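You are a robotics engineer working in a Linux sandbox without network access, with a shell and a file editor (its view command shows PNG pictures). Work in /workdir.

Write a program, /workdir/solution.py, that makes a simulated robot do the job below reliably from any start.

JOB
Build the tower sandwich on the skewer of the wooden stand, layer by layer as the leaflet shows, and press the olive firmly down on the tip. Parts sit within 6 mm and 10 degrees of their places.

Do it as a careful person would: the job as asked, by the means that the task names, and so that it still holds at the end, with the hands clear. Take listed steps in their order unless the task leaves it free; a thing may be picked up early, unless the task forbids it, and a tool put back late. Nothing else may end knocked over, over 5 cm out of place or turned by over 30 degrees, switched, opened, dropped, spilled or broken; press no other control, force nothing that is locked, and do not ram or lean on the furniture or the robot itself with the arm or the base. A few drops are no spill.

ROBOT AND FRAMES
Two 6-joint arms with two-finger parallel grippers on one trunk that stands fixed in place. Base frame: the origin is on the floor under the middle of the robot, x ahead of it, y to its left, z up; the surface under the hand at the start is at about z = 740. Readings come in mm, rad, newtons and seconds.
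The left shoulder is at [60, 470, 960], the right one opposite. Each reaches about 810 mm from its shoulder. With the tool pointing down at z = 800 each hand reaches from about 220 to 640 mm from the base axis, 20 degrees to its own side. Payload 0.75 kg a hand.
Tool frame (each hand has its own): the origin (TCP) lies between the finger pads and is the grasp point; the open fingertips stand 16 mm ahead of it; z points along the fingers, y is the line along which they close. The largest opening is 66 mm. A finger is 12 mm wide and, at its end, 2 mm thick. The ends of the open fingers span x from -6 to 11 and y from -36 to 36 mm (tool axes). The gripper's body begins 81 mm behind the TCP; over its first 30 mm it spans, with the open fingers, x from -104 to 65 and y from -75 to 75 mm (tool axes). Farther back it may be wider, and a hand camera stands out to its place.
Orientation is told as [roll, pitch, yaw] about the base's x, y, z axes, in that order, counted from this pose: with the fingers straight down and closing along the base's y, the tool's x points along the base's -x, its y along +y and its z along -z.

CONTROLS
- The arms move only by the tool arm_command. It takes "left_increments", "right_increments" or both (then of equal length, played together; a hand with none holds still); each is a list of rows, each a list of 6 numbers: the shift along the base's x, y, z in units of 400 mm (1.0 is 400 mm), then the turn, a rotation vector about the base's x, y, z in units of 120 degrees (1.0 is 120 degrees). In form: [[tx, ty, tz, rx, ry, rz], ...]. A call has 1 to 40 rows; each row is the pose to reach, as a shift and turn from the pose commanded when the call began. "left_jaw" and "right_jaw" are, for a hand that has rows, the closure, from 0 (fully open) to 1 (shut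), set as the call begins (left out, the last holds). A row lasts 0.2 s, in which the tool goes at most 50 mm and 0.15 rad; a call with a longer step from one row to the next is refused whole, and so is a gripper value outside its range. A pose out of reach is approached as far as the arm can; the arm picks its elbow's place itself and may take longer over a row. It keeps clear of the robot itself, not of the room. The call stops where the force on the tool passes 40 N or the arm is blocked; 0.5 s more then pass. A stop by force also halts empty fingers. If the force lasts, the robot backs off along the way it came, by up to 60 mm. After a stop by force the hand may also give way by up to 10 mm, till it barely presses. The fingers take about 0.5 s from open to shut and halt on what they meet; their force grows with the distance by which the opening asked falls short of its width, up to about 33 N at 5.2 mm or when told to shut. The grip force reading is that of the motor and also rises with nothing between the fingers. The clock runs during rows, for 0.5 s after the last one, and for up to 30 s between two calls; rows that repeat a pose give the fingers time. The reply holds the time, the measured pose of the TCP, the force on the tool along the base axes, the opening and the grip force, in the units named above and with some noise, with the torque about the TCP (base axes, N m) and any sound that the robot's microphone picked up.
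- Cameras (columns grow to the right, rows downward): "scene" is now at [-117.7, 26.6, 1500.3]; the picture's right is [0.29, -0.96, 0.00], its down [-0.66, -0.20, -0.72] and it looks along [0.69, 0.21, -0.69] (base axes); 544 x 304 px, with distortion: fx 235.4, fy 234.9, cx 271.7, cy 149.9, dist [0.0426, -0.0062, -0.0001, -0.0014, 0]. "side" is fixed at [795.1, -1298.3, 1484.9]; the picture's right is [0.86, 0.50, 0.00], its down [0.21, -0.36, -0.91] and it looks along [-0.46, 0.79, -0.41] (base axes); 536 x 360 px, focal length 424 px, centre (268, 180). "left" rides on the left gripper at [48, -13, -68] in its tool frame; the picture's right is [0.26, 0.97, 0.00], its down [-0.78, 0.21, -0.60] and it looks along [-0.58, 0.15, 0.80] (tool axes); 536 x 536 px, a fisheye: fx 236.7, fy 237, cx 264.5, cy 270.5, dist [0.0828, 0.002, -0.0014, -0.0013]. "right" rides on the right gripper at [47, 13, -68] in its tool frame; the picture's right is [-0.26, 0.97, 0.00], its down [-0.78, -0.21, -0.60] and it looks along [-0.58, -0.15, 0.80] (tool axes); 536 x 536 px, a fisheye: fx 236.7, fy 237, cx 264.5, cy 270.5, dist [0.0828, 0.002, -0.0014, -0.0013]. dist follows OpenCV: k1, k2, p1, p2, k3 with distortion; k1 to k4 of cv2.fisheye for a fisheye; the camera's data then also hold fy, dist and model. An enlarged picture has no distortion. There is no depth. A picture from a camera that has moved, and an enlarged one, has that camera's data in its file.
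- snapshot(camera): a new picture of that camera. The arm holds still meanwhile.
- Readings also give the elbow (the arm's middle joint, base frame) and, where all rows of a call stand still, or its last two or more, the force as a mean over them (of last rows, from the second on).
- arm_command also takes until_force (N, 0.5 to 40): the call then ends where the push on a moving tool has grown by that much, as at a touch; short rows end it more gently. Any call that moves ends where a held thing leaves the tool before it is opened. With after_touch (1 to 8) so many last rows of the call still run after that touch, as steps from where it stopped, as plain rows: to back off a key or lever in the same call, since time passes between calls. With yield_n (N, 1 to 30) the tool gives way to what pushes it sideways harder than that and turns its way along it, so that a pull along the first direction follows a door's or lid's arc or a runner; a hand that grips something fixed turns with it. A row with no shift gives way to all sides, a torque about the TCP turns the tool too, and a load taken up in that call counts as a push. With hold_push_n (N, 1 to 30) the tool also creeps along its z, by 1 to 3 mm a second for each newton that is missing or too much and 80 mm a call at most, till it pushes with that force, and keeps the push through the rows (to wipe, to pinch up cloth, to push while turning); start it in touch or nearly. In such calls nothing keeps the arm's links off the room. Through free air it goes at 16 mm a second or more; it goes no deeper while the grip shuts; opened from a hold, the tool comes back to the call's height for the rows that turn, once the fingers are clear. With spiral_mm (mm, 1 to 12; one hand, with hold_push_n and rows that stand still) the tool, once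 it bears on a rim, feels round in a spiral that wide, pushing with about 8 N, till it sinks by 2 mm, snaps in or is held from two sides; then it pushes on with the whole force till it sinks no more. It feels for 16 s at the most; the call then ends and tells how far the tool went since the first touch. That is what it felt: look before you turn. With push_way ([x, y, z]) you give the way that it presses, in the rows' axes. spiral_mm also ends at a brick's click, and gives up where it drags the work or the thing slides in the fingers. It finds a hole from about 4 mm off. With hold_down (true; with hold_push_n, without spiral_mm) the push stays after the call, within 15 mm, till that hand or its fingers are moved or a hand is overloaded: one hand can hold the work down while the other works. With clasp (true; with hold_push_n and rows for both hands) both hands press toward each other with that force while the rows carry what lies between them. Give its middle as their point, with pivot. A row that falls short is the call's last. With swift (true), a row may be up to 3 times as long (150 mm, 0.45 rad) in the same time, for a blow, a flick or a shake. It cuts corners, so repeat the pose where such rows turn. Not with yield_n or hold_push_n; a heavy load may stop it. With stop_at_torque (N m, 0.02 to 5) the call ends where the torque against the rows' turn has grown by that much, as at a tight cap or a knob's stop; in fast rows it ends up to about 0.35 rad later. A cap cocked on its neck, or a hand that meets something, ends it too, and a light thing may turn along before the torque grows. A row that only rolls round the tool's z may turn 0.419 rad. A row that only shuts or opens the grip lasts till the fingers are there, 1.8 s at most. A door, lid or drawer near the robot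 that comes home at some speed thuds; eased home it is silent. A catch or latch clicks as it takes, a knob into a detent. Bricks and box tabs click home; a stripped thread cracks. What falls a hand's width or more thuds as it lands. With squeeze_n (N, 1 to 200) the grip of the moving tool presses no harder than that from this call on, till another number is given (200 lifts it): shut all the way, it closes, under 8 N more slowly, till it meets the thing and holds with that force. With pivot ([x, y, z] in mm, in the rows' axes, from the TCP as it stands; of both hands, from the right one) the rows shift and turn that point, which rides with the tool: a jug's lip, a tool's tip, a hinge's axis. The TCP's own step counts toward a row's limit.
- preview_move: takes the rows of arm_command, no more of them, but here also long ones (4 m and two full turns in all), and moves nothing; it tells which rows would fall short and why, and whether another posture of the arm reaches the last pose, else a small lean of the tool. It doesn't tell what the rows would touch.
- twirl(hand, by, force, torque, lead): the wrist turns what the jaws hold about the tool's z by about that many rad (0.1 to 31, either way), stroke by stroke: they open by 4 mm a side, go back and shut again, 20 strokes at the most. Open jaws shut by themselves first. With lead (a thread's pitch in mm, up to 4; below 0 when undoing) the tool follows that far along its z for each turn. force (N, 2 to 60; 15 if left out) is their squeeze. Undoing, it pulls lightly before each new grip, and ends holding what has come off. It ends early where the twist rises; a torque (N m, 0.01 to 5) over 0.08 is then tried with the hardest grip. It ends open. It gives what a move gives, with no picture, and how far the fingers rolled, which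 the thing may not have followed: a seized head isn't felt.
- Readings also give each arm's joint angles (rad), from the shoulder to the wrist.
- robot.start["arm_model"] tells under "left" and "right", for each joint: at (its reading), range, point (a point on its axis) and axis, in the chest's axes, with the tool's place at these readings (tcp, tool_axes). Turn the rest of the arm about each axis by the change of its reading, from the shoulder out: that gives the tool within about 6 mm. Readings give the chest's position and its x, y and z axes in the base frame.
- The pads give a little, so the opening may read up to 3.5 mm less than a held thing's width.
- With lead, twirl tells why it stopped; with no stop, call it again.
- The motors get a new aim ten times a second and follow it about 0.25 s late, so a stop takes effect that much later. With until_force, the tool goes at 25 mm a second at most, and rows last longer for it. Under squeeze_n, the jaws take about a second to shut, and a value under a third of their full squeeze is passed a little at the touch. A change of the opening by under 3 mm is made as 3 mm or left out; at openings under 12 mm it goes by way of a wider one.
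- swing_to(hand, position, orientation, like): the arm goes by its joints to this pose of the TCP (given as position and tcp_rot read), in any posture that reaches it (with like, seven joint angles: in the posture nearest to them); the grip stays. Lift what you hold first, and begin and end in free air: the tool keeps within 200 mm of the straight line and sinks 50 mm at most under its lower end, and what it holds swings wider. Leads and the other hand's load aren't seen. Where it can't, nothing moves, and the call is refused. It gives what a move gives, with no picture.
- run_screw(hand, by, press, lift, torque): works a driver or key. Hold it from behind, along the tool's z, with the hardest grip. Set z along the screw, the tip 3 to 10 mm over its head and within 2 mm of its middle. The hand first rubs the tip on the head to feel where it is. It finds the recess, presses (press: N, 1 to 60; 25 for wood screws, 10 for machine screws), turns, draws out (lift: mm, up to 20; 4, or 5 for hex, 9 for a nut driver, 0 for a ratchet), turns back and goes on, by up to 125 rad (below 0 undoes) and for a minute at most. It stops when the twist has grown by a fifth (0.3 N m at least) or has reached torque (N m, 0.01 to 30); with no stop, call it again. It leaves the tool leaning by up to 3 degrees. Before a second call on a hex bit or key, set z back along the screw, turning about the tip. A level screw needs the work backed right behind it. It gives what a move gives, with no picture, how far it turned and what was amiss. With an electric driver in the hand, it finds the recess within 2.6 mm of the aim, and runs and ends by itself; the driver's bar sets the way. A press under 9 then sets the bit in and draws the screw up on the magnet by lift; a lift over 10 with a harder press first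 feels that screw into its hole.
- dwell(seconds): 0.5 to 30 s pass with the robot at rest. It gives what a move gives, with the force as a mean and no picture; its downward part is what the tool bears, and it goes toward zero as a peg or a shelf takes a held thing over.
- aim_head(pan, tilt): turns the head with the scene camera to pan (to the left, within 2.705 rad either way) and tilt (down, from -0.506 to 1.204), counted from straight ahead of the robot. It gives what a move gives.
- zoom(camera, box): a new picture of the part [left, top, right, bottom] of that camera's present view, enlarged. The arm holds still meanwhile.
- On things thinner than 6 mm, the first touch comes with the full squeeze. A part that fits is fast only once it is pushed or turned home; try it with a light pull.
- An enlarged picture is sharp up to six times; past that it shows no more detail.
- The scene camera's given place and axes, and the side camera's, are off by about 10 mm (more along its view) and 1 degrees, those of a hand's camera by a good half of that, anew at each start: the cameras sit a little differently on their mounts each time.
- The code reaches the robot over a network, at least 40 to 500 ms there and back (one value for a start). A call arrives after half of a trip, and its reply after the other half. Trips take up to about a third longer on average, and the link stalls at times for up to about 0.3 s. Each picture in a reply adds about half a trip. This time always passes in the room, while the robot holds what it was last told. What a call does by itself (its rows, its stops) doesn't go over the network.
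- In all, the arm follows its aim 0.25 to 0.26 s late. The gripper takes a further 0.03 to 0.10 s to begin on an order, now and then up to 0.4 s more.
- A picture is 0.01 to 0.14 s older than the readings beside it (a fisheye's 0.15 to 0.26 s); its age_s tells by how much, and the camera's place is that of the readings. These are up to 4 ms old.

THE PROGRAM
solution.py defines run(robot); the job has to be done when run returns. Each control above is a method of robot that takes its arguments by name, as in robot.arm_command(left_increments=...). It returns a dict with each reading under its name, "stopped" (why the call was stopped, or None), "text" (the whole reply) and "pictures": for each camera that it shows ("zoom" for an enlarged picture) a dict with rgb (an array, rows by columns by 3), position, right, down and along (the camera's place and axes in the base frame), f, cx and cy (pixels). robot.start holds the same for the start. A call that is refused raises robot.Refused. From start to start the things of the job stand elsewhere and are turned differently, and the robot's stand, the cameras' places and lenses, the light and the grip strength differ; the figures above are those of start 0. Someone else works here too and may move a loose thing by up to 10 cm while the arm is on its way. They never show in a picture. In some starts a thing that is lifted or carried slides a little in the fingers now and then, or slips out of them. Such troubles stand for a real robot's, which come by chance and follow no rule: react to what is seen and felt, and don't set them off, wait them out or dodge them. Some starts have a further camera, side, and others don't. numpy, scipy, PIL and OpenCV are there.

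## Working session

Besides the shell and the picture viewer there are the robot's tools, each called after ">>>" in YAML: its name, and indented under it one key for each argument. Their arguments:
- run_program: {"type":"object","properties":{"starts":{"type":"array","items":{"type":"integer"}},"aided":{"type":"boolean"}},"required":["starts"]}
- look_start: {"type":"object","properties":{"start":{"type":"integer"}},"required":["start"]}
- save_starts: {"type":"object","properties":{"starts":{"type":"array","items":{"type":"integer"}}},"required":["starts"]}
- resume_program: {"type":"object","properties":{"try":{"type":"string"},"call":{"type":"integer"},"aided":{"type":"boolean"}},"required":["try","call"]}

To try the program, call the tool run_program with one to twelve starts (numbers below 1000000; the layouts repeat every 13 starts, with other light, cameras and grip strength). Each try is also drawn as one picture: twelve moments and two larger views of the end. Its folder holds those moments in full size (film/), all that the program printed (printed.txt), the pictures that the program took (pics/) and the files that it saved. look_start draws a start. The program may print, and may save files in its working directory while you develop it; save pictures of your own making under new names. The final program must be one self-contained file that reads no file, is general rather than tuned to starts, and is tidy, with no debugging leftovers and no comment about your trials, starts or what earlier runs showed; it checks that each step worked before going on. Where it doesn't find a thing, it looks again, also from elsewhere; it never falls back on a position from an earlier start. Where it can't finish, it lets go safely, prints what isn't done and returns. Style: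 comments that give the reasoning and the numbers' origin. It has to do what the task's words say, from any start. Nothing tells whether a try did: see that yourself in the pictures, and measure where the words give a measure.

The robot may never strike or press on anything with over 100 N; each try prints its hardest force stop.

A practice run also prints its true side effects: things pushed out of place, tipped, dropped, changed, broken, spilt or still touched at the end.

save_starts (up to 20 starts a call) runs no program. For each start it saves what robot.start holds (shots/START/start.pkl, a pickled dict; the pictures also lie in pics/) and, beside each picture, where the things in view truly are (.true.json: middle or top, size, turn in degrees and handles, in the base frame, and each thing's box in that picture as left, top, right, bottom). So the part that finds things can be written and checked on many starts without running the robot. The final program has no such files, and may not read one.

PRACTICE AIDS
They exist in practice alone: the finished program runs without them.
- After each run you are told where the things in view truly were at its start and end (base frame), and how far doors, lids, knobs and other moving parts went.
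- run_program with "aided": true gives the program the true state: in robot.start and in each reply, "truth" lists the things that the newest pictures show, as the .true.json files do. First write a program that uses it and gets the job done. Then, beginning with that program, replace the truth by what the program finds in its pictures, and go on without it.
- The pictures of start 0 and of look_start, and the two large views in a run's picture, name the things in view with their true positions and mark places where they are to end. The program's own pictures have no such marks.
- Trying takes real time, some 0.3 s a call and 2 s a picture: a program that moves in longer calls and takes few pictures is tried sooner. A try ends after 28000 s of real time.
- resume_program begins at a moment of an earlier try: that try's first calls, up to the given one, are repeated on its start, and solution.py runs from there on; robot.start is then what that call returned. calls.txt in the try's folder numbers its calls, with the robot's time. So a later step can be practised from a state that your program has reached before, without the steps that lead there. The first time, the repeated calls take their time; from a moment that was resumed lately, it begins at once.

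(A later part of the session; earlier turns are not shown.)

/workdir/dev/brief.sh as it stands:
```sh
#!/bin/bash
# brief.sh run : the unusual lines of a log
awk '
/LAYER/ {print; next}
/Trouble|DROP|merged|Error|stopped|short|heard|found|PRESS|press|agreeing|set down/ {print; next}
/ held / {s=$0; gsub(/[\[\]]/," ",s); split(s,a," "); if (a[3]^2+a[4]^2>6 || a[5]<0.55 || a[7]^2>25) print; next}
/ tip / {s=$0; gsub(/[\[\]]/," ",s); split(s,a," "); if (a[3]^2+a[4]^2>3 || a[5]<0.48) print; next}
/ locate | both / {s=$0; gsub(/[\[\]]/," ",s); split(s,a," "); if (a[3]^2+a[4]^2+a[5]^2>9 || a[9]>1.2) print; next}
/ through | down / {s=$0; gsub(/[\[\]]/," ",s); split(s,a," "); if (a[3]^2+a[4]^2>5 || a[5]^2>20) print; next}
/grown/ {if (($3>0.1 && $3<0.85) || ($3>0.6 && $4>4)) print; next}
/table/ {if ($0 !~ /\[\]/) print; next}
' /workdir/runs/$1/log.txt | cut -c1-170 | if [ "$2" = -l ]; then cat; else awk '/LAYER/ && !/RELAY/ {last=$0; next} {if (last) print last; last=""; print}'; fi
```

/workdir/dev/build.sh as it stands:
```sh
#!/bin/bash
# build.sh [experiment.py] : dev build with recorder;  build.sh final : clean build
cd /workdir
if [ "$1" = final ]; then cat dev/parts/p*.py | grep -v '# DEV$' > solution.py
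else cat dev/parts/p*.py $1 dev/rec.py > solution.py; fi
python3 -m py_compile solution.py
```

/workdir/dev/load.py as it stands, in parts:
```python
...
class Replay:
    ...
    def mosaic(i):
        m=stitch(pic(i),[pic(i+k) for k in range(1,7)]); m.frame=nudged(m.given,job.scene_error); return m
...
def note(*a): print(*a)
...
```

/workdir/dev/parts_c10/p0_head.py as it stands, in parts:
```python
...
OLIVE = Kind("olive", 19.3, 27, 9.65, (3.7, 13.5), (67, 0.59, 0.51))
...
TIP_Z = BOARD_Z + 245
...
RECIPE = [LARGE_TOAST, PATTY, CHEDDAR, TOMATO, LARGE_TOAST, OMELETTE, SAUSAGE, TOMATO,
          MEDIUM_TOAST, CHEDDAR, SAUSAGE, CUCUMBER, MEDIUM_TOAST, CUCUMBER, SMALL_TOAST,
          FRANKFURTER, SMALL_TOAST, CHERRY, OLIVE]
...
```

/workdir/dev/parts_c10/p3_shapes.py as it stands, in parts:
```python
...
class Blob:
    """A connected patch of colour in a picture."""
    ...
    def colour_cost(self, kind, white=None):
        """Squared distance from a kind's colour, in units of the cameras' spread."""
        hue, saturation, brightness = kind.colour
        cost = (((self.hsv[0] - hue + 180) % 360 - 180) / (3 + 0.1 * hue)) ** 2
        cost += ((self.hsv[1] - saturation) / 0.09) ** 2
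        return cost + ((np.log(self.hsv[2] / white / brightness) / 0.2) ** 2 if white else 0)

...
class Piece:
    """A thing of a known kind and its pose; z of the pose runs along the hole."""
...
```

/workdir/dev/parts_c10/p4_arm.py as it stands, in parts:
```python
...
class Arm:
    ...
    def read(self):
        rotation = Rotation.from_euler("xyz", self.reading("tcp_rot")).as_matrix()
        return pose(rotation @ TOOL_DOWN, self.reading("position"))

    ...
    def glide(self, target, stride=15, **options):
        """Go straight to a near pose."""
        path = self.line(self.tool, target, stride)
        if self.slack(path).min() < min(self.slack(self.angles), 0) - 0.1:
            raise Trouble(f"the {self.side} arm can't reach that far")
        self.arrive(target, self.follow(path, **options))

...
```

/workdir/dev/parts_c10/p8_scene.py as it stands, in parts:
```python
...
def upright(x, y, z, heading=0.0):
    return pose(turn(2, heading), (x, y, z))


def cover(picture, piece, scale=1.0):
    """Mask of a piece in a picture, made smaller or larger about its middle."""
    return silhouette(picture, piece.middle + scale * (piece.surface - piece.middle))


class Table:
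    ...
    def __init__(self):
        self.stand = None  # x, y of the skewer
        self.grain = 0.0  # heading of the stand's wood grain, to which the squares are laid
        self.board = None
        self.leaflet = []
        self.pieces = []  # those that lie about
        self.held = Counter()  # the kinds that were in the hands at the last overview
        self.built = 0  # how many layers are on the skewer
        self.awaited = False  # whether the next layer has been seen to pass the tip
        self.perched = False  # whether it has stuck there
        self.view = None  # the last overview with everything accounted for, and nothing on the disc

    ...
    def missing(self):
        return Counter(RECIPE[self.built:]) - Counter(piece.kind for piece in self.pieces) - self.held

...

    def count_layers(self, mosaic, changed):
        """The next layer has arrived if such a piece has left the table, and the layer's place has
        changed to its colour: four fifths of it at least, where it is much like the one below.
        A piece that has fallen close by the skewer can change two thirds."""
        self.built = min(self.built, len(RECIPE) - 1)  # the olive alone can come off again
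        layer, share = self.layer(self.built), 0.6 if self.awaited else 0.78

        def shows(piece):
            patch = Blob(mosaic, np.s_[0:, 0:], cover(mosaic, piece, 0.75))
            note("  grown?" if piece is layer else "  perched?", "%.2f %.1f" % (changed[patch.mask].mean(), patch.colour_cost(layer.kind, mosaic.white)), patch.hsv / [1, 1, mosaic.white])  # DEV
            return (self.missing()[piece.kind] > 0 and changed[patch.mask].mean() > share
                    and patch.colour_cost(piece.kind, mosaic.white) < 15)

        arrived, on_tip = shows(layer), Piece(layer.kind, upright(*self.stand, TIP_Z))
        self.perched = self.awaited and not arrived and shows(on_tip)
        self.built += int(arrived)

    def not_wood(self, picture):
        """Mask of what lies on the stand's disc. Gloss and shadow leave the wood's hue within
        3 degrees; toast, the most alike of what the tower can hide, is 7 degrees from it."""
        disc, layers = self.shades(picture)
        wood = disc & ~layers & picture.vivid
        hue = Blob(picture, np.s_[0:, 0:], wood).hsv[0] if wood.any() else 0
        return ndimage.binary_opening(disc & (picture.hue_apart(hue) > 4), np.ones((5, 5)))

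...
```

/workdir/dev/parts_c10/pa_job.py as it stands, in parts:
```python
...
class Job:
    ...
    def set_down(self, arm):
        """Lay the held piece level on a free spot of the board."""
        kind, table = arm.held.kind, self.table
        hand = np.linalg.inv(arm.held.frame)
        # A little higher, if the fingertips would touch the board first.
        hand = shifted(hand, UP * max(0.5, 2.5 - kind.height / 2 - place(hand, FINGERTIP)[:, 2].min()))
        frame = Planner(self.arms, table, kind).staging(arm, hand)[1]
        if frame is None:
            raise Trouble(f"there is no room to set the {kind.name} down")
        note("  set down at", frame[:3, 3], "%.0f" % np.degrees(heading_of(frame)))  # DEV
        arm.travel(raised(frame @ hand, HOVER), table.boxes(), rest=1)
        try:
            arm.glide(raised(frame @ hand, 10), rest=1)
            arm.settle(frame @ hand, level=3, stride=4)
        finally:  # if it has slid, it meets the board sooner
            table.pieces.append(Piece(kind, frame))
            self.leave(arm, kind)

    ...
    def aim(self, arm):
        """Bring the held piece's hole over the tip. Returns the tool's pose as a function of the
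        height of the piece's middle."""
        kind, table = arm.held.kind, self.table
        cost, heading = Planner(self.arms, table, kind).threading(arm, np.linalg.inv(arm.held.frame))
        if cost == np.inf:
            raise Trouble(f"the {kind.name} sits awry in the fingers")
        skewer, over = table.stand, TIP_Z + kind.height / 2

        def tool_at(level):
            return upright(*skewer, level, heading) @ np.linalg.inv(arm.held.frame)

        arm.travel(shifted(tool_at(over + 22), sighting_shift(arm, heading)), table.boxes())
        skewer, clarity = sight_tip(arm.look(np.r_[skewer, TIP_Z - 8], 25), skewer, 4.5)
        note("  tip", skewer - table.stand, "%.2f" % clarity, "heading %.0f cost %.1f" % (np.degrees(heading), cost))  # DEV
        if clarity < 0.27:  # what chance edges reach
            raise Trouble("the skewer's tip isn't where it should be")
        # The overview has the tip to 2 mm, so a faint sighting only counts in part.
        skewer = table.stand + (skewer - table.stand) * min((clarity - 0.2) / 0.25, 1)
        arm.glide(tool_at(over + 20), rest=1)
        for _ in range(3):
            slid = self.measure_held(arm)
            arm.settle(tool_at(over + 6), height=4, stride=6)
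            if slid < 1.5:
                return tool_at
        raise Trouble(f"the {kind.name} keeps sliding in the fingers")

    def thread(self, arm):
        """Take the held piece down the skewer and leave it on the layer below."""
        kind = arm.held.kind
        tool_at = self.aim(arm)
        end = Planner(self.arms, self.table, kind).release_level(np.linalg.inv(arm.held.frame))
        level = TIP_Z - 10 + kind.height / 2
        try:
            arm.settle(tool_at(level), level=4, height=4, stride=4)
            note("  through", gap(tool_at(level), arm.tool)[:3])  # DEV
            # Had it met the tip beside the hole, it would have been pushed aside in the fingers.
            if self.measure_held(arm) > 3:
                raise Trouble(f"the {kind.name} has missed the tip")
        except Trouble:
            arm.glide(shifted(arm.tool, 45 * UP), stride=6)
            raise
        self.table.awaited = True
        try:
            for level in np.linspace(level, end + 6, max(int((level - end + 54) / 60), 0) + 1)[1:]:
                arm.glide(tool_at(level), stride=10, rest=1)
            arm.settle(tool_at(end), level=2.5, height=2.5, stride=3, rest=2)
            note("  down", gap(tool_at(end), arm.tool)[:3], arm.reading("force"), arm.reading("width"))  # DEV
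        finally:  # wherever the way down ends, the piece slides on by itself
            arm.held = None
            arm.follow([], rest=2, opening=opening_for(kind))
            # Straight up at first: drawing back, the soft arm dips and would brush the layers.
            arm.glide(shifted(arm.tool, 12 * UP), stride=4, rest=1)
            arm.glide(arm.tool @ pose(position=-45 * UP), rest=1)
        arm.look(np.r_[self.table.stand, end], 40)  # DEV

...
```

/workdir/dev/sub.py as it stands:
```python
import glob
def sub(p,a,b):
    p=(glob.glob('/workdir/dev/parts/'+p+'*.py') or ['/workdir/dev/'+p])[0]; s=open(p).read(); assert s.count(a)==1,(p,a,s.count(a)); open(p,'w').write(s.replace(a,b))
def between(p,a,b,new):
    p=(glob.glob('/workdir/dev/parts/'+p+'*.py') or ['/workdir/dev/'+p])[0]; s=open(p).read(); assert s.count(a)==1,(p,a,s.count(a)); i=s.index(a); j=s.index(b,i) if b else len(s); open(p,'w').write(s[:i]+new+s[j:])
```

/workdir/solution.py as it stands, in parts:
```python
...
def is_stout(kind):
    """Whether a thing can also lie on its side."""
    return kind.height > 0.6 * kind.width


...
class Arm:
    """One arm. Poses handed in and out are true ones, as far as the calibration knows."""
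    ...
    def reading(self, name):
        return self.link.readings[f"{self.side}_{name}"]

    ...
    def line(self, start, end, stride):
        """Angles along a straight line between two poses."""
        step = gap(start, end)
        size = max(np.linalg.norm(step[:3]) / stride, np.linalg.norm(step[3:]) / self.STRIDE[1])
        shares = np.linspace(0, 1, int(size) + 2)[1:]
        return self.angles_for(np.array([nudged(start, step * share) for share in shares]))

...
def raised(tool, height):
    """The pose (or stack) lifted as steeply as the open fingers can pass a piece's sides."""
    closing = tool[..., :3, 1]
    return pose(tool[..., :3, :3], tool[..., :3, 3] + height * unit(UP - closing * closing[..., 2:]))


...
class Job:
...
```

>>> run_program:
  starts: [801,802,803,804,805,806,807]

```text
start 801: the program ran to its end; ended at 1287 s after 767 calls; force stops 0; side effects: none; picture: runs/047_start801/film.png
truly, at the start (base frame, mm): wooden skewer stand middle [442.0, 95.0, 874.0], turned 166.0 degrees; large toast square middle [601.0, 332.0, 758.0], turned -90.0 degrees; chicken patty middle [620.0, 197.0, 758.0], turned -179.0 degrees; cheddar square middle [465.0, -167.0, 756.0], turned 30.0 degrees; tomato round middle [651.0, -316.0, 756.0], turned 68.0 degrees; large toast square middle [531.0, 503.0, 758.0], turned -43.0 degrees; omelette square middle [506.0, 238.0, 757.0], turned -91.0 degrees; sausage round middle [505.0, -296.0, 757.0], turned 1.0 degrees; tomato round middle [636.0, -170.0, 756.0], turned -11.0 degrees; medium toast square middle [345.0, 360.0, 758.0], turned 78.0 degrees; cheddar square middle [606.0, 84.0, 756.0], turned 64.0 degrees; sausage round middle [562.0, -189.0, 757.0],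 turned -75.0 degrees; cucumber round middle [431.0, -257.0, 756.0], turned 0.0 degrees; medium toast square middle [432.0, 519.0, 758.0], turned -93.0 degrees; cucumber round middle [380.0, -318.0, 756.0], turned -138.0 degrees; small toast square middle [345.0, 479.0, 758.0], turned -87.0 degrees
truly, at the end (base frame, mm): wooden skewer stand middle [442.0, 96.0, 874.0], turned 166.0 degrees; large toast square middle [443.0, 96.0, 821.0], turned -14.0 degrees; chicken patty middle [441.0, 96.0, 791.0], turned -124.0 degrees; cheddar square middle [441.0, 95.0, 802.0], turned 166.0 degrees; tomato round middle [443.0, 96.0, 811.0], turned 51.0 degrees; large toast square middle [441.0, 96.0, 778.0], turned -14.0 degrees; omelette square middle [441.0, 96.0, 833.0], turned -103.0 degrees; sausage round middle [442.0, 96.0, 843.0], turned -71.0 degrees; tomato round middle [442.0, 97.0, 853.0], turned 29.0 degrees; medium toast square middle [441.0, 96.0, 863.0], turned -103.0 degrees; cheddar square middle [443.0, 95.0, 874.0], turned 76.0 degrees; sausage round middle [442.0, 95.0, 883.0], turned -9.0 degrees; cucumber round middle [442.0, 96.0, 914.0], turned 107.0 degrees; medium toast square middle [441.0, 96.0, 904.0], turned -104.0 degrees; cucumber round middle [442.0, 95.0, 893.0], turned 165.0 degrees; small toast square middle [441.0, 95.0, 925.0], turned -103.0 degrees
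All layers are on the skewer, and the olive has snapped home.
real 1275 s {'arm_command': 906, 'aim_head': 0, 'dwell': 0, 'snapshot': 76, 'zoom': 186} cpu 91 MB 397

start 802: the program ran to its end; ended at 1590 s after 945 calls; force stops 0; side effects: none; picture: runs/047_start802/film.png
truly, at the start (base frame, mm): wooden skewer stand middle [500.0, 140.0, 874.0], turned -90.0 degrees; large toast square middle [642.0, 382.0, 758.0], turned 165.0 degrees; chicken patty middle [610.0, 295.0, 758.0], turned -84.0 degrees; cheddar square middle [469.0, -292.0, 756.0], turned 165.0 degrees; tomato round middle [626.0, -144.0, 756.0], turned 5.0 degrees; large toast square middle [633.0, 516.0, 758.0], turned -121.0 degrees; omelette square middle [515.0, 295.0, 757.0], turned -91.0 degrees; sausage round middle [682.0, -266.0, 752.0], turned 20.0 degrees; tomato round middle [598.0, -269.0, 756.0], turned 79.0 degrees; medium toast square middle [473.0, 386.0, 758.0], turned -117.0 degrees; cheddar square middle [623.0, 130.0, 756.0], turned -63.0 degrees; sausage round middle [515.0, -110.0, 757.0], turned -86.0 degrees; cucumber round middle [509.0, -194.0, 756.0], turned 128.0 degrees; medium toast square middle [523.0, 536.0, 758.0], turned 60.0 degrees; cucumber round middle [418.0, -138.0, 756.0], turned -82.0 degrees; small toast square middle [403.0, 280.0, 758.0], turned -84.0 degrees
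truly, at the end (base frame, mm): wooden skewer stand middle [500.0, 140.0, 874.0], turned -90.0 degrees; large toast square middle [498.0, 140.0, 821.0], turned 91.0 degrees; chicken patty middle [498.0, 141.0, 791.0], turned -103.0 degrees; cheddar square middle [499.0, 140.0, 874.0], turned -89.0 degrees; tomato round middle [500.0, 140.0, 853.0], turned 95.0 degrees; large toast square middle [500.0, 141.0, 778.0], turned 180.0 degrees; omelette square middle [498.0, 140.0, 833.0], turned 1.0 degrees; sausage round middle [500.0, 141.0, 883.0], turned 113.0 degrees; tomato round middle [499.0, 140.0, 811.0], turned -168.0 degrees; medium toast square middle [499.0, 140.0, 904.0], turned 1.0 degrees; cheddar square middle [500.0, 140.0, 802.0], turned 1.0 degrees; sausage round middle [499.0, 141.0, 843.0], turned -84.0 degrees; cucumber round middle [499.0, 140.0, 914.0], turned -114.0 degrees; medium toast square middle [499.0, 140.0, 863.0], turned 90.0 degrees; cucumber round middle [500.0, 140.0, 893.0], turned -45.0 degrees; small toast square middle [500.0, 140.0, 925.0], turned -90.0 degrees
All layers are on the skewer, and the olive has snapped home.
real 1574 s {'arm_command': 1160, 'aim_head': 0, 'dwell': 1, 'snapshot': 81, 'zoom': 205} cpu 114 MB 425

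start 803: the program ran to its end; ended at 1428 s after 846 calls; force stops 0; side effects: none; picture: runs/047_start803/film.png
truly, at the start (base frame, mm): wooden skewer stand middle [450.0, 190.0, 874.0], turned -90.0 degrees; large toast square middle [581.0, 437.0, 758.0], turned -18.0 degrees; chicken patty middle [544.0, 316.0, 758.0], turned 111.0 degrees; cheddar square middle [440.0, -224.0, 756.0], turned -8.0 degrees; tomato round middle [630.0, -88.0, 753.0], turned -75.0 degrees; large toast square middle [536.0, 575.0, 758.0], turned 160.0 degrees; omelette square middle [423.0, 328.0, 757.0], turned 85.0 degrees; sausage round middle [635.0, -171.0, 752.0], turned -97.0 degrees; tomato round middle [537.0, -111.0, 756.0], turned -111.0 degrees; medium toast square middle [301.0, 583.0, 758.0], turned -31.0 degrees; cheddar square middle [586.0, 16.0, 756.0], turned -169.0 degrees; sausage round middle [465.0, -60.0, 757.0], turned -86.0 degrees; cucumber round middle [321.0, -201.0, 756.0], turned 136.0 degrees; medium toast square middle [448.0, 574.0, 758.0], turned -10.0 degrees; cucumber round middle [438.0, -116.0, 756.0], turned -3.0 degrees; small toast square middle [294.0, 499.0, 756.0], turned -48.0 degrees
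truly, at the end (base frame, mm): wooden skewer stand middle [399.0, 146.0, 874.0], turned -86.0 degrees; large toast square middle [399.0, 146.0, 821.0], turned -175.0 degrees; chicken patty middle [400.0, 147.0, 791.0], turned 93.0 degrees; cheddar square middle [399.0, 147.0, 802.0], turned 5.0 degrees; tomato round middle [400.0, 148.0, 853.0], turned -36.0 degrees; large toast square middle [399.0, 148.0, 778.0], turned -175.0 degrees; omelette square middle [399.0, 147.0, 833.0], turned -176.0 degrees; sausage round middle [398.0, 145.0, 883.0], turned -60.0 degrees; tomato round middle [400.0, 146.0, 811.0], turned -156.0 degrees; medium toast square middle [400.0, 147.0, 863.0], turned 5.0 degrees; cheddar square middle [399.0, 147.0, 874.0], turned -86.0 degrees; sausage round middle [399.0, 146.0, 843.0], turned -55.0 degrees; cucumber round middle [400.0, 145.0, 914.0], turned 35.0 degrees; medium toast square middle [399.0, 146.0, 904.0], turned 4.0 degrees; cucumber round middle [399.0, 147.0, 893.0], turned 62.0 degrees; small toast square middle [399.0, 148.0, 953.0], turned 5.0 degrees
All layers are on the skewer, and the olive has snapped home.
real 1434 s {'arm_command': 1042, 'aim_head': 0, 'dwell': 1, 'snapshot': 76, 'zoom': 190} cpu 114 MB 405

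start 804: the program ran to its end; ended at 1586 s after 800 calls; force stops 0; side effects: none; picture: runs/047_start804/film.png
truly, at the start (base frame, mm): wooden skewer stand middle [404.0, 54.0, 874.0], turned 2.0 degrees; large toast square middle [560.0, 340.0, 758.0], turned -90.0 degrees; chicken patty middle [567.0, 202.0, 758.0], turned 5.0 degrees; cheddar square middle [292.0, -96.0, 753.0], turned -99.0 degrees; tomato round middle [599.0, -317.0, 756.0], turned 106.0 degrees; large toast square middle [582.0, 459.0, 758.0], turned 52.0 degrees; omelette square middle [465.0, 245.0, 757.0], turned -91.0 degrees; sausage round middle [488.0, -230.0, 757.0], turned 149.0 degrees; tomato round middle [408.0, -297.0, 756.0], turned 92.0 degrees; medium toast square middle [381.0, 317.0, 758.0], turned 42.0 degrees; cheddar square middle [666.0, -209.0, 744.0], turned -169.0 degrees; sausage round middle [558.0, -195.0, 757.0], turned -81.0 degrees; cucumber round middle [339.0, -240.0, 756.0], turned 53.0 degrees; medium toast square middle [353.0, 509.0, 758.0], turned 5.0 degrees; cucumber round middle [375.0, -160.0, 756.0], turned -86.0 degrees; small toast square middle [313.0, 189.0, 758.0], turned -62.0 degrees
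truly, at the end (base frame, mm): wooden skewer stand middle [404.0, 54.0, 874.0], turned 2.0 degrees; large toast square middle [405.0, 55.0, 821.0], turned 1.0 degrees; chicken patty middle [402.0, 54.0, 791.0], turned -8.0 degrees; cheddar square middle [405.0, 53.0, 802.0], turned -180.0 degrees; tomato round middle [404.0, 54.0, 853.0], turned 74.0 degrees; large toast square middle [403.0, 55.0, 778.0], turned 91.0 degrees; omelette square middle [405.0, 54.0, 833.0], turned 1.0 degrees; sausage round middle [404.0, 54.0, 843.0], turned -134.0 degrees; tomato round middle [405.0, 55.0, 811.0], turned -34.0 degrees; medium toast square middle [404.0, 55.0, 904.0], turned 1.0 degrees; cheddar square middle [403.0, 54.0, 874.0], turned -89.0 degrees; sausage round middle [403.0, 53.0, 883.0], turned -41.0 degrees; cucumber round middle [403.0, 52.0, 893.0], turned -118.0 degrees; medium toast square middle [405.0, 53.0, 863.0], turned 91.0 degrees; cucumber round middle [404.0, 53.0, 914.0], turned -67.0 degrees; small toast square middle [404.0, 53.0, 953.0], turned 91.0 degrees
Layer 8: the right arm stopped in row 15 (right hand): the held thing left the tool; the commanded pose is now the measured one.
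All layers are on the skewer, and the olive has snapped home.
real 1526 s {'arm_command': 1106, 'aim_head': 1, 'dwell': 0, 'snapshot': 80, 'zoom': 236} cpu 94 MB 401

start 805: the program ran to its end; ended at 1510 s after 776 calls; force stops 0; side effects: none; picture: runs/047_start805/film.png
truly, at the start (base frame, mm): wooden skewer stand middle [470.0, 19.0, 874.0], turned 9.0 degrees; large toast square middle [758.0, 320.0, 746.0], turned 49.0 degrees; chicken patty middle [640.0, 191.0, 758.0], turned 99.0 degrees; cheddar square middle [477.0, -126.0, 756.0], turned 103.0 degrees; tomato round middle [540.0, -359.0, 756.0], turned -136.0 degrees; large toast square middle [657.0, 431.0, 758.0], turned -119.0 degrees; omelette square middle [529.0, 178.0, 757.0], turned -58.0 degrees; sausage round middle [463.0, -362.0, 757.0], turned -148.0 degrees; tomato round middle [610.0, -210.0, 756.0], turned -91.0 degrees; medium toast square middle [446.0, 278.0, 758.0], turned -97.0 degrees; cheddar square middle [645.0, 70.0, 756.0], turned -180.0 degrees; sausage round middle [680.0, -300.0, 753.0], turned -53.0 degrees; cucumber round middle [534.0, -230.0, 756.0], turned 123.0 degrees; medium toast square middle [513.0, 469.0, 758.0], turned 114.0 degrees; cucumber round middle [399.0, -222.0, 756.0], turned 70.0 degrees; small toast square middle [369.0, 332.0, 758.0], turned 129.0 degrees
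truly, at the end (base frame, mm): wooden skewer stand middle [470.0, 19.0, 874.0], turned 9.0 degrees; large toast square middle [468.0, 18.0, 821.0], turned 8.0 degrees; chicken patty middle [470.0, 19.0, 791.0], turned 56.0 degrees; cheddar square middle [470.0, 19.0, 802.0], turned 98.0 degrees; tomato round middle [471.0, 19.0, 811.0], turned -94.0 degrees; large toast square middle [469.0, 20.0, 778.0], turned 97.0 degrees; omelette square middle [468.0, 19.0, 833.0], turned -173.0 degrees; sausage round middle [468.0, 19.0, 843.0], turned -88.0 degrees; tomato round middle [469.0, 19.0, 853.0], turned -51.0 degrees; medium toast square middle [469.0, 19.0, 863.0], turned -82.0 degrees; cheddar square middle [470.0, 17.0, 874.0], turned 97.0 degrees; sausage round middle [469.0, 18.0, 883.0], turned -33.0 degrees; cucumber round middle [469.0, 20.0, 893.0], turned 90.0 degrees; medium toast square middle [469.0, 20.0, 904.0], turned 99.0 degrees; cucumber round middle [471.0, 19.0, 914.0], turned 126.0 degrees; small toast square middle [470.0, 20.0, 925.0], turned -83.0 degrees
All layers are on the skewer, and the olive has snapped home.
real 1468 s {'arm_command': 1045, 'aim_head': 0, 'dwell': 1, 'snapshot': 80, 'zoom': 237} cpu 91 MB 402

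start 806: the program ran to its end; ended at 1644 s after 942 calls; force stops 0; side effects: none; picture: runs/047_start806/film.png
truly, at the start (base frame, mm): wooden skewer stand middle [515.0, 106.0, 874.0], turned 87.0 degrees; large toast square middle [628.0, 313.0, 758.0], turned -92.0 degrees; chicken patty middle [645.0, 197.0, 758.0], turned 87.0 degrees; cheddar square middle [351.0, -79.0, 756.0], turned 150.0 degrees; tomato round middle [644.0, -289.0, 756.0], turned -111.0 degrees; large toast square middle [674.0, 440.0, 757.0], turned -151.0 degrees; omelette square middle [502.0, 242.0, 757.0], turned 10.0 degrees; sausage round middle [457.0, -296.0, 757.0], turned 160.0 degrees; tomato round middle [683.0, -191.0, 752.0], turned 71.0 degrees; medium toast square middle [367.0, 288.0, 758.0], turned 124.0 degrees; cheddar square middle [629.0, -116.0, 756.0], turned -83.0 degrees; sausage round middle [514.0, -190.0, 757.0], turned -2.0 degrees; cucumber round middle [392.0, -231.0, 756.0], turned 80.0 degrees; medium toast square middle [522.0, 479.0, 758.0], turned -121.0 degrees; cucumber round middle [390.0, -165.0, 756.0], turned 51.0 degrees; small toast square middle [364.0, 208.0, 758.0], turned 119.0 degrees
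truly, at the end (base frame, mm): wooden skewer stand middle [515.0, 106.0, 874.0], turned 87.0 degrees; large toast square middle [515.0, 108.0, 821.0], turned -3.0 degrees; chicken patty middle [513.0, 108.0, 791.0], turned 142.0 degrees; cheddar square middle [516.0, 106.0, 802.0], turned -94.0 degrees; tomato round middle [514.0, 107.0, 811.0], turned -92.0 degrees; large toast square middle [516.0, 107.0, 778.0], turned 176.0 degrees; omelette square middle [514.0, 107.0, 833.0], turned -3.0 degrees; sausage round middle [514.0, 107.0, 883.0], turned 35.0 degrees; tomato round middle [515.0, 107.0, 853.0], turned 70.0 degrees; medium toast square middle [515.0, 107.0, 863.0], turned 176.0 degrees; cheddar square middle [514.0, 107.0, 874.0], turned -94.0 degrees; sausage round middle [515.0, 107.0, 843.0], turned 36.0 degrees; cucumber round middle [514.0, 106.0, 914.0], turned 5.0 degrees; medium toast square middle [514.0, 107.0, 904.0], turned 88.0 degrees; cucumber round middle [514.0, 108.0, 893.0], turned 120.0 degrees; small toast square middle [516.0, 106.0, 953.0], turned 176.0 degrees
All layers are on the skewer, and the olive has snapped home.
real 1616 s {'arm_command': 1191, 'aim_head': 0, 'dwell': 1, 'snapshot': 78, 'zoom': 215} cpu 113 MB 425

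start 807: the program ran to its end; ended at 1367 s after 770 calls; force stops 0; side effects: none; picture: runs/047_start807/film.png
truly, at the start (base frame, mm): wooden skewer stand middle [384.0, 118.0, 874.0], turned -81.0 degrees; large toast square middle [672.0, 383.0, 746.0], turned 153.0 degrees; chicken patty middle [573.0, 295.0, 758.0], turned 19.0 degrees; cheddar square middle [377.0, -94.0, 756.0], turned 174.0 degrees; tomato round middle [588.0, -286.0, 756.0], turned 63.0 degrees; large toast square middle [582.0, 508.0, 758.0], turned -30.0 degrees; omelette square middle [465.0, 245.0, 757.0], turned -91.0 degrees; sausage round middle [497.0, -244.0, 757.0], turned 85.0 degrees; tomato round middle [541.0, -163.0, 756.0], turned -103.0 degrees; medium toast square middle [449.0, 336.0, 758.0], turned -108.0 degrees; cheddar square middle [575.0, 133.0, 756.0], turned -136.0 degrees; sausage round middle [429.0, -257.0, 757.0], turned 173.0 degrees; cucumber round middle [335.0, -239.0, 756.0], turned -141.0 degrees; medium toast square middle [445.0, 519.0, 758.0], turned 51.0 degrees; cucumber round middle [335.0, -166.0, 756.0], turned 122.0 degrees; small toast square middle [296.0, 421.0, 757.0], turned -126.0 degrees
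truly, at the end (base frame, mm): wooden skewer stand middle [384.0, 118.0, 874.0], turned -81.0 degrees; large toast square middle [384.0, 119.0, 821.0], turned -171.0 degrees; chicken patty middle [383.0, 117.0, 791.0], turned -26.0 degrees; cheddar square middle [382.0, 118.0, 874.0], turned -172.0 degrees; tomato round middle [385.0, 119.0, 811.0], turned 175.0 degrees; large toast square middle [383.0, 118.0, 778.0], turned -81.0 degrees; omelette square middle [384.0, 120.0, 833.0], turned -81.0 degrees; sausage round middle [386.0, 119.0, 883.0], turned -150.0 degrees; tomato round middle [383.0, 117.0, 853.0], turned -151.0 degrees; medium toast square middle [382.0, 118.0, 863.0], turned -81.0 degrees; cheddar square middle [384.0, 118.0, 802.0], turned -82.0 degrees; sausage round middle [383.0, 119.0, 843.0], turned 153.0 degrees; cucumber round middle [384.0, 118.0, 893.0], turned 147.0 degrees; medium toast square middle [384.0, 118.0, 904.0], turned 98.0 degrees; cucumber round middle [384.0, 119.0, 914.0], turned 34.0 degrees; small toast square middle [384.0, 119.0, 953.0], turned 9.0 degrees
All layers are on the skewer, and the olive has snapped home.
real 1321 s {'arm_command': 944, 'aim_head': 0, 'dwell': 0, 'snapshot': 76, 'zoom': 199} cpu 92 MB 391
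```

```bash
cd /workdir; python3 dev/stats.py 047; for r in runs/047_*; do echo $r; dev/brief.sh $(basename $r) | cut -c1-200 | head -14; done
```

```text
047_start801 agree [80, 55, 175, 122] loc off 2.07@722 misfit 0.75@508 grip 1.79@181 held 0.46@642 slid 6.61@447 tip 0.42@356 1.10@578 thru 1.42@641 down 1.72@163 1.65@555 grown 0.91 0.7 press 7 15 relays 0
047_start802 agree [81, 42, 177, 96] loc off 2.88@875 misfit 0.78@700 grip 1.54@241 held 0.58@762 slid 2.40@819 tip 0.49@905 1.08@822 thru 1.36@372 down 1.56@223 1.99@685 grown 0.92 0.6 press 7 15 relays 8
047_start803 agree [69, 53, 139, 126] loc off 1.76@660 misfit 0.93@660 grip 1.94@468 held 0.55@748 slid 4.67@471 tip 0.48@181 1.57@273 thru 2.05@546 down 1.88@519 2.45@451 grown 0.87 20.4 press 7 16 relays 3
047_start804 agree [73, 68, 171, 143] loc off 2.48@750 misfit 0.80@529 grip 2.01@755 held 0.52@635 slid 3.31@635 tip 0.41@728 1.10@220 thru 1.44@325 down 1.53@295 2.47@769 grown 0.89 0.7 press 6 16 relays 0
        386   [arm_command stopped: stopped in row 15 (right hand): the held thing left the tool; the commanded pose is now the measured one]
        386   [heard: thud]
        386 <run_path>.Trouble: the right arm stopped in row 15 (right hand): the held thing left the tool; the commanded pose is now the measured one < adva
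047_start805 agree [80, 49, 174, 102] loc off 2.29@726 misfit 0.76@507 grip 2.00@438 held 0.57@581 slid 7.05@441 tip 0.38@216 0.81@345 thru 1.48@287 down 1.73@556 2.49@679 grown 0.90 0.6 press 9 14 relays 0
047_start806 agree [58, 48, 138, 121] loc off 2.57@140 misfit 0.85@728 grip 2.46@587 held 0.55@770 slid 1.65@765 tip 0.46@894 0.70@768 thru 1.94@368 down 1.82@656 2.13@690 grown 0.90 0.6 press 11 15 relays 7
047_start807 agree [70, 57, 160, 120] loc off 2.73@724 misfit 1.09@569 grip 1.85@283 held 0.46@696 slid 6.01@447 tip 0.48@732 0.99@699 thru 1.66@642 down 2.04@494 2.38@526 grown 0.91 1.5 press 7 18 relays 0
         81   [short: row 34 (row 34: joint 5 at its end (1 is at the shoulder); short by 16.0 mm and 0.105 rad)]
runs/047_start801
  71 agreeing 80 55
 131 agreeing 175 122
 138 LAYER 1 large toast at (538, 498, 758) tilt 0.00 left lean -0.75 cost 0.2 heading 136 
 158   held [ 0.15 -0.05] 0.54 swing 0.0 0.00 width 47.3 3.0
 243 LAYER 4 tomato at (649, -322, 756) tilt 0.00 right lean -0.87 cost 0.7 heading -132 
 254   tip [ 0.2  -0.25] 0.47 heading -148 cost 0.1
 346 LAYER 7 sausage at (503, -301, 757) tilt 0.00 right lean -0.87 cost 0.7 heading -76 
 356   tip [ 0.35 -0.1 ] 0.42 heading -148 cost 0.0
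 440 LAYER 10 cheddar at (607, 79, 756) tilt 0.00 left lean -0.7 cost 6.7 heading 137 
 442   locate [-0.64 -1.29 -0.02] [-0.  0.  1.] 1.36
 447   held [-6.6  0.4] 0.78 swing 1.7 0.83 width 38.0 3.3
 627 LAYER 16 frankfurter at (454, 311, 760) tilt 0.00 left lean -0.7 cost 0.0 heading -136 
 639   held [ 0.45 -0.65] 0.51 swing -0.0 0.00 width 20.7 4.4
 642   held [0.3 0.4] 0.46 swing -0.0 0.00 width 20.7 3.9
runs/047_start802
  71 table 0 [500.   139.58] 89.7 18 ['cucumber']
  71 agreeing 81 42
 131 table 0 [499.9  139.72] 89.2 18 ['cucumber']
 131 agreeing 177 96
 138 table 0 [499.91 139.72] 89.2 18 ['cucumber']
 148   found cucumber at (416, -138, 756) tilt 0.00
 149 LAYER 1 cheddar at (623, 129, 756) tilt 0.00 left lean 0.6 cost 14.5 heading -59 RELAY
 155   set down at [473.9   0.  756.5] -20
 168   found cheddar at (475, 0, 756) tilt 0.00
 236 LAYER 3 cheddar at (475, 0, 756) tilt 0.00 left lean -0.75 cost 0.4 heading 161 
 239   locate [-0.8  -1.48 -0.03] [-0.  0.  1.] 1.26
 269 LAYER 4 tomato at (596, -270, 757) tilt 0.00 right lean -0.7 cost 6.0 heading 166 RELAY
 276   set down at [473.9   0.  756.5] -100
 290   found tomato at (474, 1, 757) tilt 0.00
runs/047_start803
  70 agreeing 69 53
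 130 agreeing 139 126
 172 LAYER 2 chicken patty at (550, 318, 759) tilt 0.00 left lean -0.75 cost 0.2 heading -161 
 204 LAYER 3 cheddar at (447, -223, 756) tilt 0.00 right lean -0.7 cost 6.0 heading 174 RELAY
 211   set down at [406.31   0.   756.5 ] -90
 225   found cheddar at (405, 1, 757) tilt 0.00
 463 LAYER 10 cheddar at (593, 18, 756) tilt 0.00 left lean -0.7 cost 8.0 heading 118 
 471   held [-4.65  0.4 ] 0.78 swing 1.7 0.84 width 37.6 3.4
 625 LAYER 15 small toast at (403, 459, 758) tilt 0.00 left lean -0.7 cost 0.0 heading 65 
 655 table 15 [405.4  148.94] 93.7 3 ['olive']
 657   found olive at (562, 177, 765) tilt 0.00
 658 LAYER 16 frankfurter at (292, 62, 752) tilt 1.57 left lean -0.3 cost 17.6 heading 0 RELAY
 666   set down at [406.31  25.   760.  ] 170
 682   grown? 0.87 20.4 [33.89  0.52  0.76]
runs/047_start804
  70 agreeing 73 68
 134 agreeing 171 143
 241 LAYER 4 tomato at (415, -293, 757) tilt 0.00 right lean -0.75 cost 0.2 heading -32 
 251   tip [-0.1   0.05] 0.47 heading -160 cost 0.0
 378 LAYER 8 tomato at (606, -311, 756) tilt 0.00 right lean -0.75 cost 0.2 heading 159 
 386   [arm_command stopped: stopped in row 15 (right hand): the held thing left the tool; the commanded pose is now the measured one]
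 386   [heard: thud]
 386 <run_path>.Trouble: the right arm stopped in row 15 (right hand): the held thing left the tool; the commanded pose is now the measured one < advance:2145 add_layer:2
 395   found tomato at (497, -39, 756) tilt 0.00
 527 LAYER 12 cucumber at (345, -236, 756) tilt 0.00 right lean -0.7 cost 0.1 heading 20 
 537   tip [ 0.05 -0.1 ] 0.42 heading -152 cost 0.5
 622 LAYER 15 small toast at (489, 428, 758) tilt 0.00 left lean -0.7 cost 0.2 heading 114 
 635   held [ 3.3 -0.2] 0.52 swing 0.0 0.00 width 28.9 3.7
 638   held [-0.6 -0.2] 0.54 swing 0.0 0.00 width 28.9 3.6
runs/047_start805
  70 agreeing 80 49
 133 agreeing 174 102
 206 LAYER 3 cheddar at (474, -124, 756) tilt 0.00 right lean -0.87 cost 0.9 heading -167 
 216   tip [-0.4  -0.25] 0.38 heading -172 cost 0.3
 239 LAYER 4 tomato at (539, -357, 757) tilt 0.00 right lean -0.75 cost 0.2 heading 157 
 248   tip [-0.25 -0.4 ] 0.41 heading -164 cost 0.0
 274 LAYER 5 large toast at (752, 323, 746) tilt 0.00 left lean -0.75 cost 2.9 heading 145 
 281   held [-4.5   0.25] 0.60 swing 1.2 0.81 width 47.5 3.5
 432 LAYER 10 cheddar at (641, 73, 756) tilt 0.00 left lean -0.66 cost 6.8 heading 169 
 441   held [-7.05 -0.05] 0.73 swing 3.1 0.85 width 37.0 3.9
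 505 LAYER 12 cucumber at (532, -228, 756) tilt 0.00 right lean -0.7 cost 0.1 heading -118 
 507   locate [ 0.42 -0.53 -0.03] [-0.  0.  1.] 1.27
 568 LAYER 14 cucumber at (397, -221, 756) tilt 0.00 right lean -0.7 cost 0.0 heading 149 
 579   tip [-0.25 -0.55] 0.46 heading -156 cost 0.0
runs/047_start806
  70 agreeing 58 48
 131 agreeing 138 121
 138 LAYER 1 olive at (617, 28, 765) tilt 0.00 left lean 0.76 cost 13.7 heading -62 RELAY
 144   set down at [393.61 125.   765.5 ] 0
 157   found olive at (392, 125, 765) tilt 0.00
 229 LAYER 3 cheddar at (344, -79, 756) tilt 0.00 left lean -0.66 cost 3.6 heading 61 
 266 LAYER 4 tomato at (637, -291, 756) tilt 0.00 right lean -0.7 cost 6.0 heading 157 RELAY
 272   set down at [393.61 -25.   756.5 ] 170
 287   found tomato at (396, -26, 757) tilt 0.00
 353 LAYER 6 omelette at (497, 241, 758) tilt 0.00 left lean -0.75 cost 0.4 heading 101 
 385 LAYER 7 sausage at (507, -191, 757) tilt 0.00 right lean -0.7 cost 6.0 heading 145 RELAY
 391   set down at [393.61 -25.   757.  ] 170
 405   found sausage at (394, -25, 757) tilt 0.00
 405 LAYER 7 sausage at (394, -25, 757) tilt 0.00 left lean -0.75 cost 0.2 heading 169 
runs/047_start807
  70 agreeing 70 57
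  81   [short: row 34 (row 34: joint 5 at its end (1 is at the shoulder); short by 16.0 mm and 0.105 rad)]
 134 agreeing 160 120
 437 LAYER 10 cheddar at (370, -94, 756) tilt 0.00 left lean -0.66 cost 4.6 heading 162 
 447   held [-6.   -0.35] 0.75 swing 1.7 0.85 width 37.1 4.6
 472 LAYER 11 sausage at (490, -245, 757) tilt 0.00 right lean -0.75 cost 0.3 heading 136 
 474   locate [-0.37 -0.19 -0.04] [-0.  0.  1.] 1.28
 626 LAYER 16 frankfurter at (306, 301, 760) tilt 0.00 left lean -0.7 cost 0.0 heading 32 
 633   held [-0.  1.] 0.66 swing -11.7 0.32 width 20.7 3.4
 686 LAYER 18 cherry tomato at (491, 31, 763) tilt 0.00 left lean -0.7 cost 0.5 heading 80 
 696   held [-0.75  0.7 ] 0.46 swing 1.5 0.73 width 22.8 4.4
 701   held [-1.35 -1.55] 0.54 swing -0.0 0.00 width 22.8 4.6
 704   held [0.6 0.7] 0.54 swing -0.0 0.00 width 22.8 4.9
 707   held [-0.   -0.65] 0.54 swing -0.0 0.00 width 22.8 4.8
```

```bash
cd /workdir && python3 - <<'E'
exec(open('dev/sub.py').read())
sub('p8','''        self.awaited = False  # whether the next layer has been seen to pass the tip
''','''        self.awaited = False  # whether the next layer has been brought over the tip
''')
between('p8','    def count_layers','    def not_wood','''    def count_layers(self, mosaic, changed):
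        """The next layer has arrived if it is neither in a hand nor where it lay, and its place has
        changed to its colour: four fifths of it do, even where it is much like the one below."""
        self.built = min(self.built, len(RECIPE) - 1)  # the olive alone can come off again
        layer = self.layer(self.built)

        def shows(piece):
            patch = Blob(mosaic, np.s_[0:, 0:], cover(mosaic, piece, 0.75))
            note("  grown?" if piece is layer else "  perched?", "%.2f %.1f" % (changed[patch.mask].mean(), patch.colour_cost(layer.kind, mosaic.white)), patch.hsv / [1, 1, mosaic.white])  # DEV
            return changed[patch.mask].mean() > 0.6 and patch.colour_cost(piece.kind, mosaic.white) < 15

        gone = self.awaited and self.missing()[layer.kind] > 0
        arrived = gone and shows(layer)
        self.perched = gone and not arrived and shows(Piece(layer.kind, upright(*self.stand, TIP_Z)))
        self.built += int(arrived)
        self.awaited &= not arrived or layer.kind is OLIVE

''')
sub('pa','''        self.table.awaited = True
        try:
''','''        try:
''')
sub('pa','''        arm.glide(tool_at(over + 20), rest=1)
''','''        table.awaited = True
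        arm.glide(tool_at(over + 20), rest=1)
''')
sub('pa','''        kind, table = arm.held.kind, self.table
        hand = np.linalg.inv(arm.held.frame)
''','''        kind, table = arm.held.kind, self.table
        table.awaited = False
        hand = np.linalg.inv(arm.held.frame)
''')
E
grep -n "awaited" dev/parts/*.py
```

```text
dev/parts/p8_scene.py:25:        self.awaited = False  # whether the next layer has been brought over the tip
dev/parts/p8_scene.py:104:        gone = self.awaited and self.missing()[layer.kind] > 0
dev/parts/p8_scene.py:108:        self.awaited &= not arrived or layer.kind is OLIVE
dev/parts/pa_job.py:239:        table.awaited = False
dev/parts/pa_job.py:288:        table.awaited = True
dev/parts/pa_job.py:386:        move, table.awaited = self.choose(), False
```

```bash
cd /workdir && cat > dev/exp_drop.py <<'E'


# ---- experiment: let pieces fall on purpose, to practise the recovery
_follow = Arm.follow
_rng = np.random.default_rng()
_count = Counter()
def _dropping(self, path, rest=3, opening=None, **options):
    k = self.held and self.held.kind
    if k and opening is None and len(path) > 1 and not _count[k.name] and _count["all"] < 7:
        mid = (self.tool @ self.held.frame)[:3, 3]
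        off = np.linalg.norm(mid[:2] - JOB.table.stand)
        over = off < 100 and mid[2] > TIP_Z
        chance = 0.0 if off < 8 and not over else 0.1 if over else 0.15 if len(path) > 8 else 0.05
        if _rng.random() < chance * (2 if is_stout(k) else 1):
            _count[k.name] += 1; _count["all"] += 1
            cut = int(len(path) * _rng.uniform(0.3, 1.0))
            _follow(self, list(path)[:max(cut, 1)], 0)
            note("DROP", k.name, (self.tool @ self.held.frame)[:3, 3] - [*JOB.table.stand, TIP_Z])
            _follow(self, [], 2, min(self.reading("width") + 12, 66))
            _follow(self, self.line(self.tool, raised(self.tool, 25), 10), 0); _follow(self, [], 5, 0)
            return "stopped: dropped on purpose"
    return _follow(self, path, rest, opening, **options)
Arm.follow = _dropping
_init = Job.__init__
def _keep(self, robot):
    global JOB
    _init(self, robot); JOB = self
Job.__init__ = _keep
E
dev/build.sh dev/exp_drop.py
```

```text
(no output)
```

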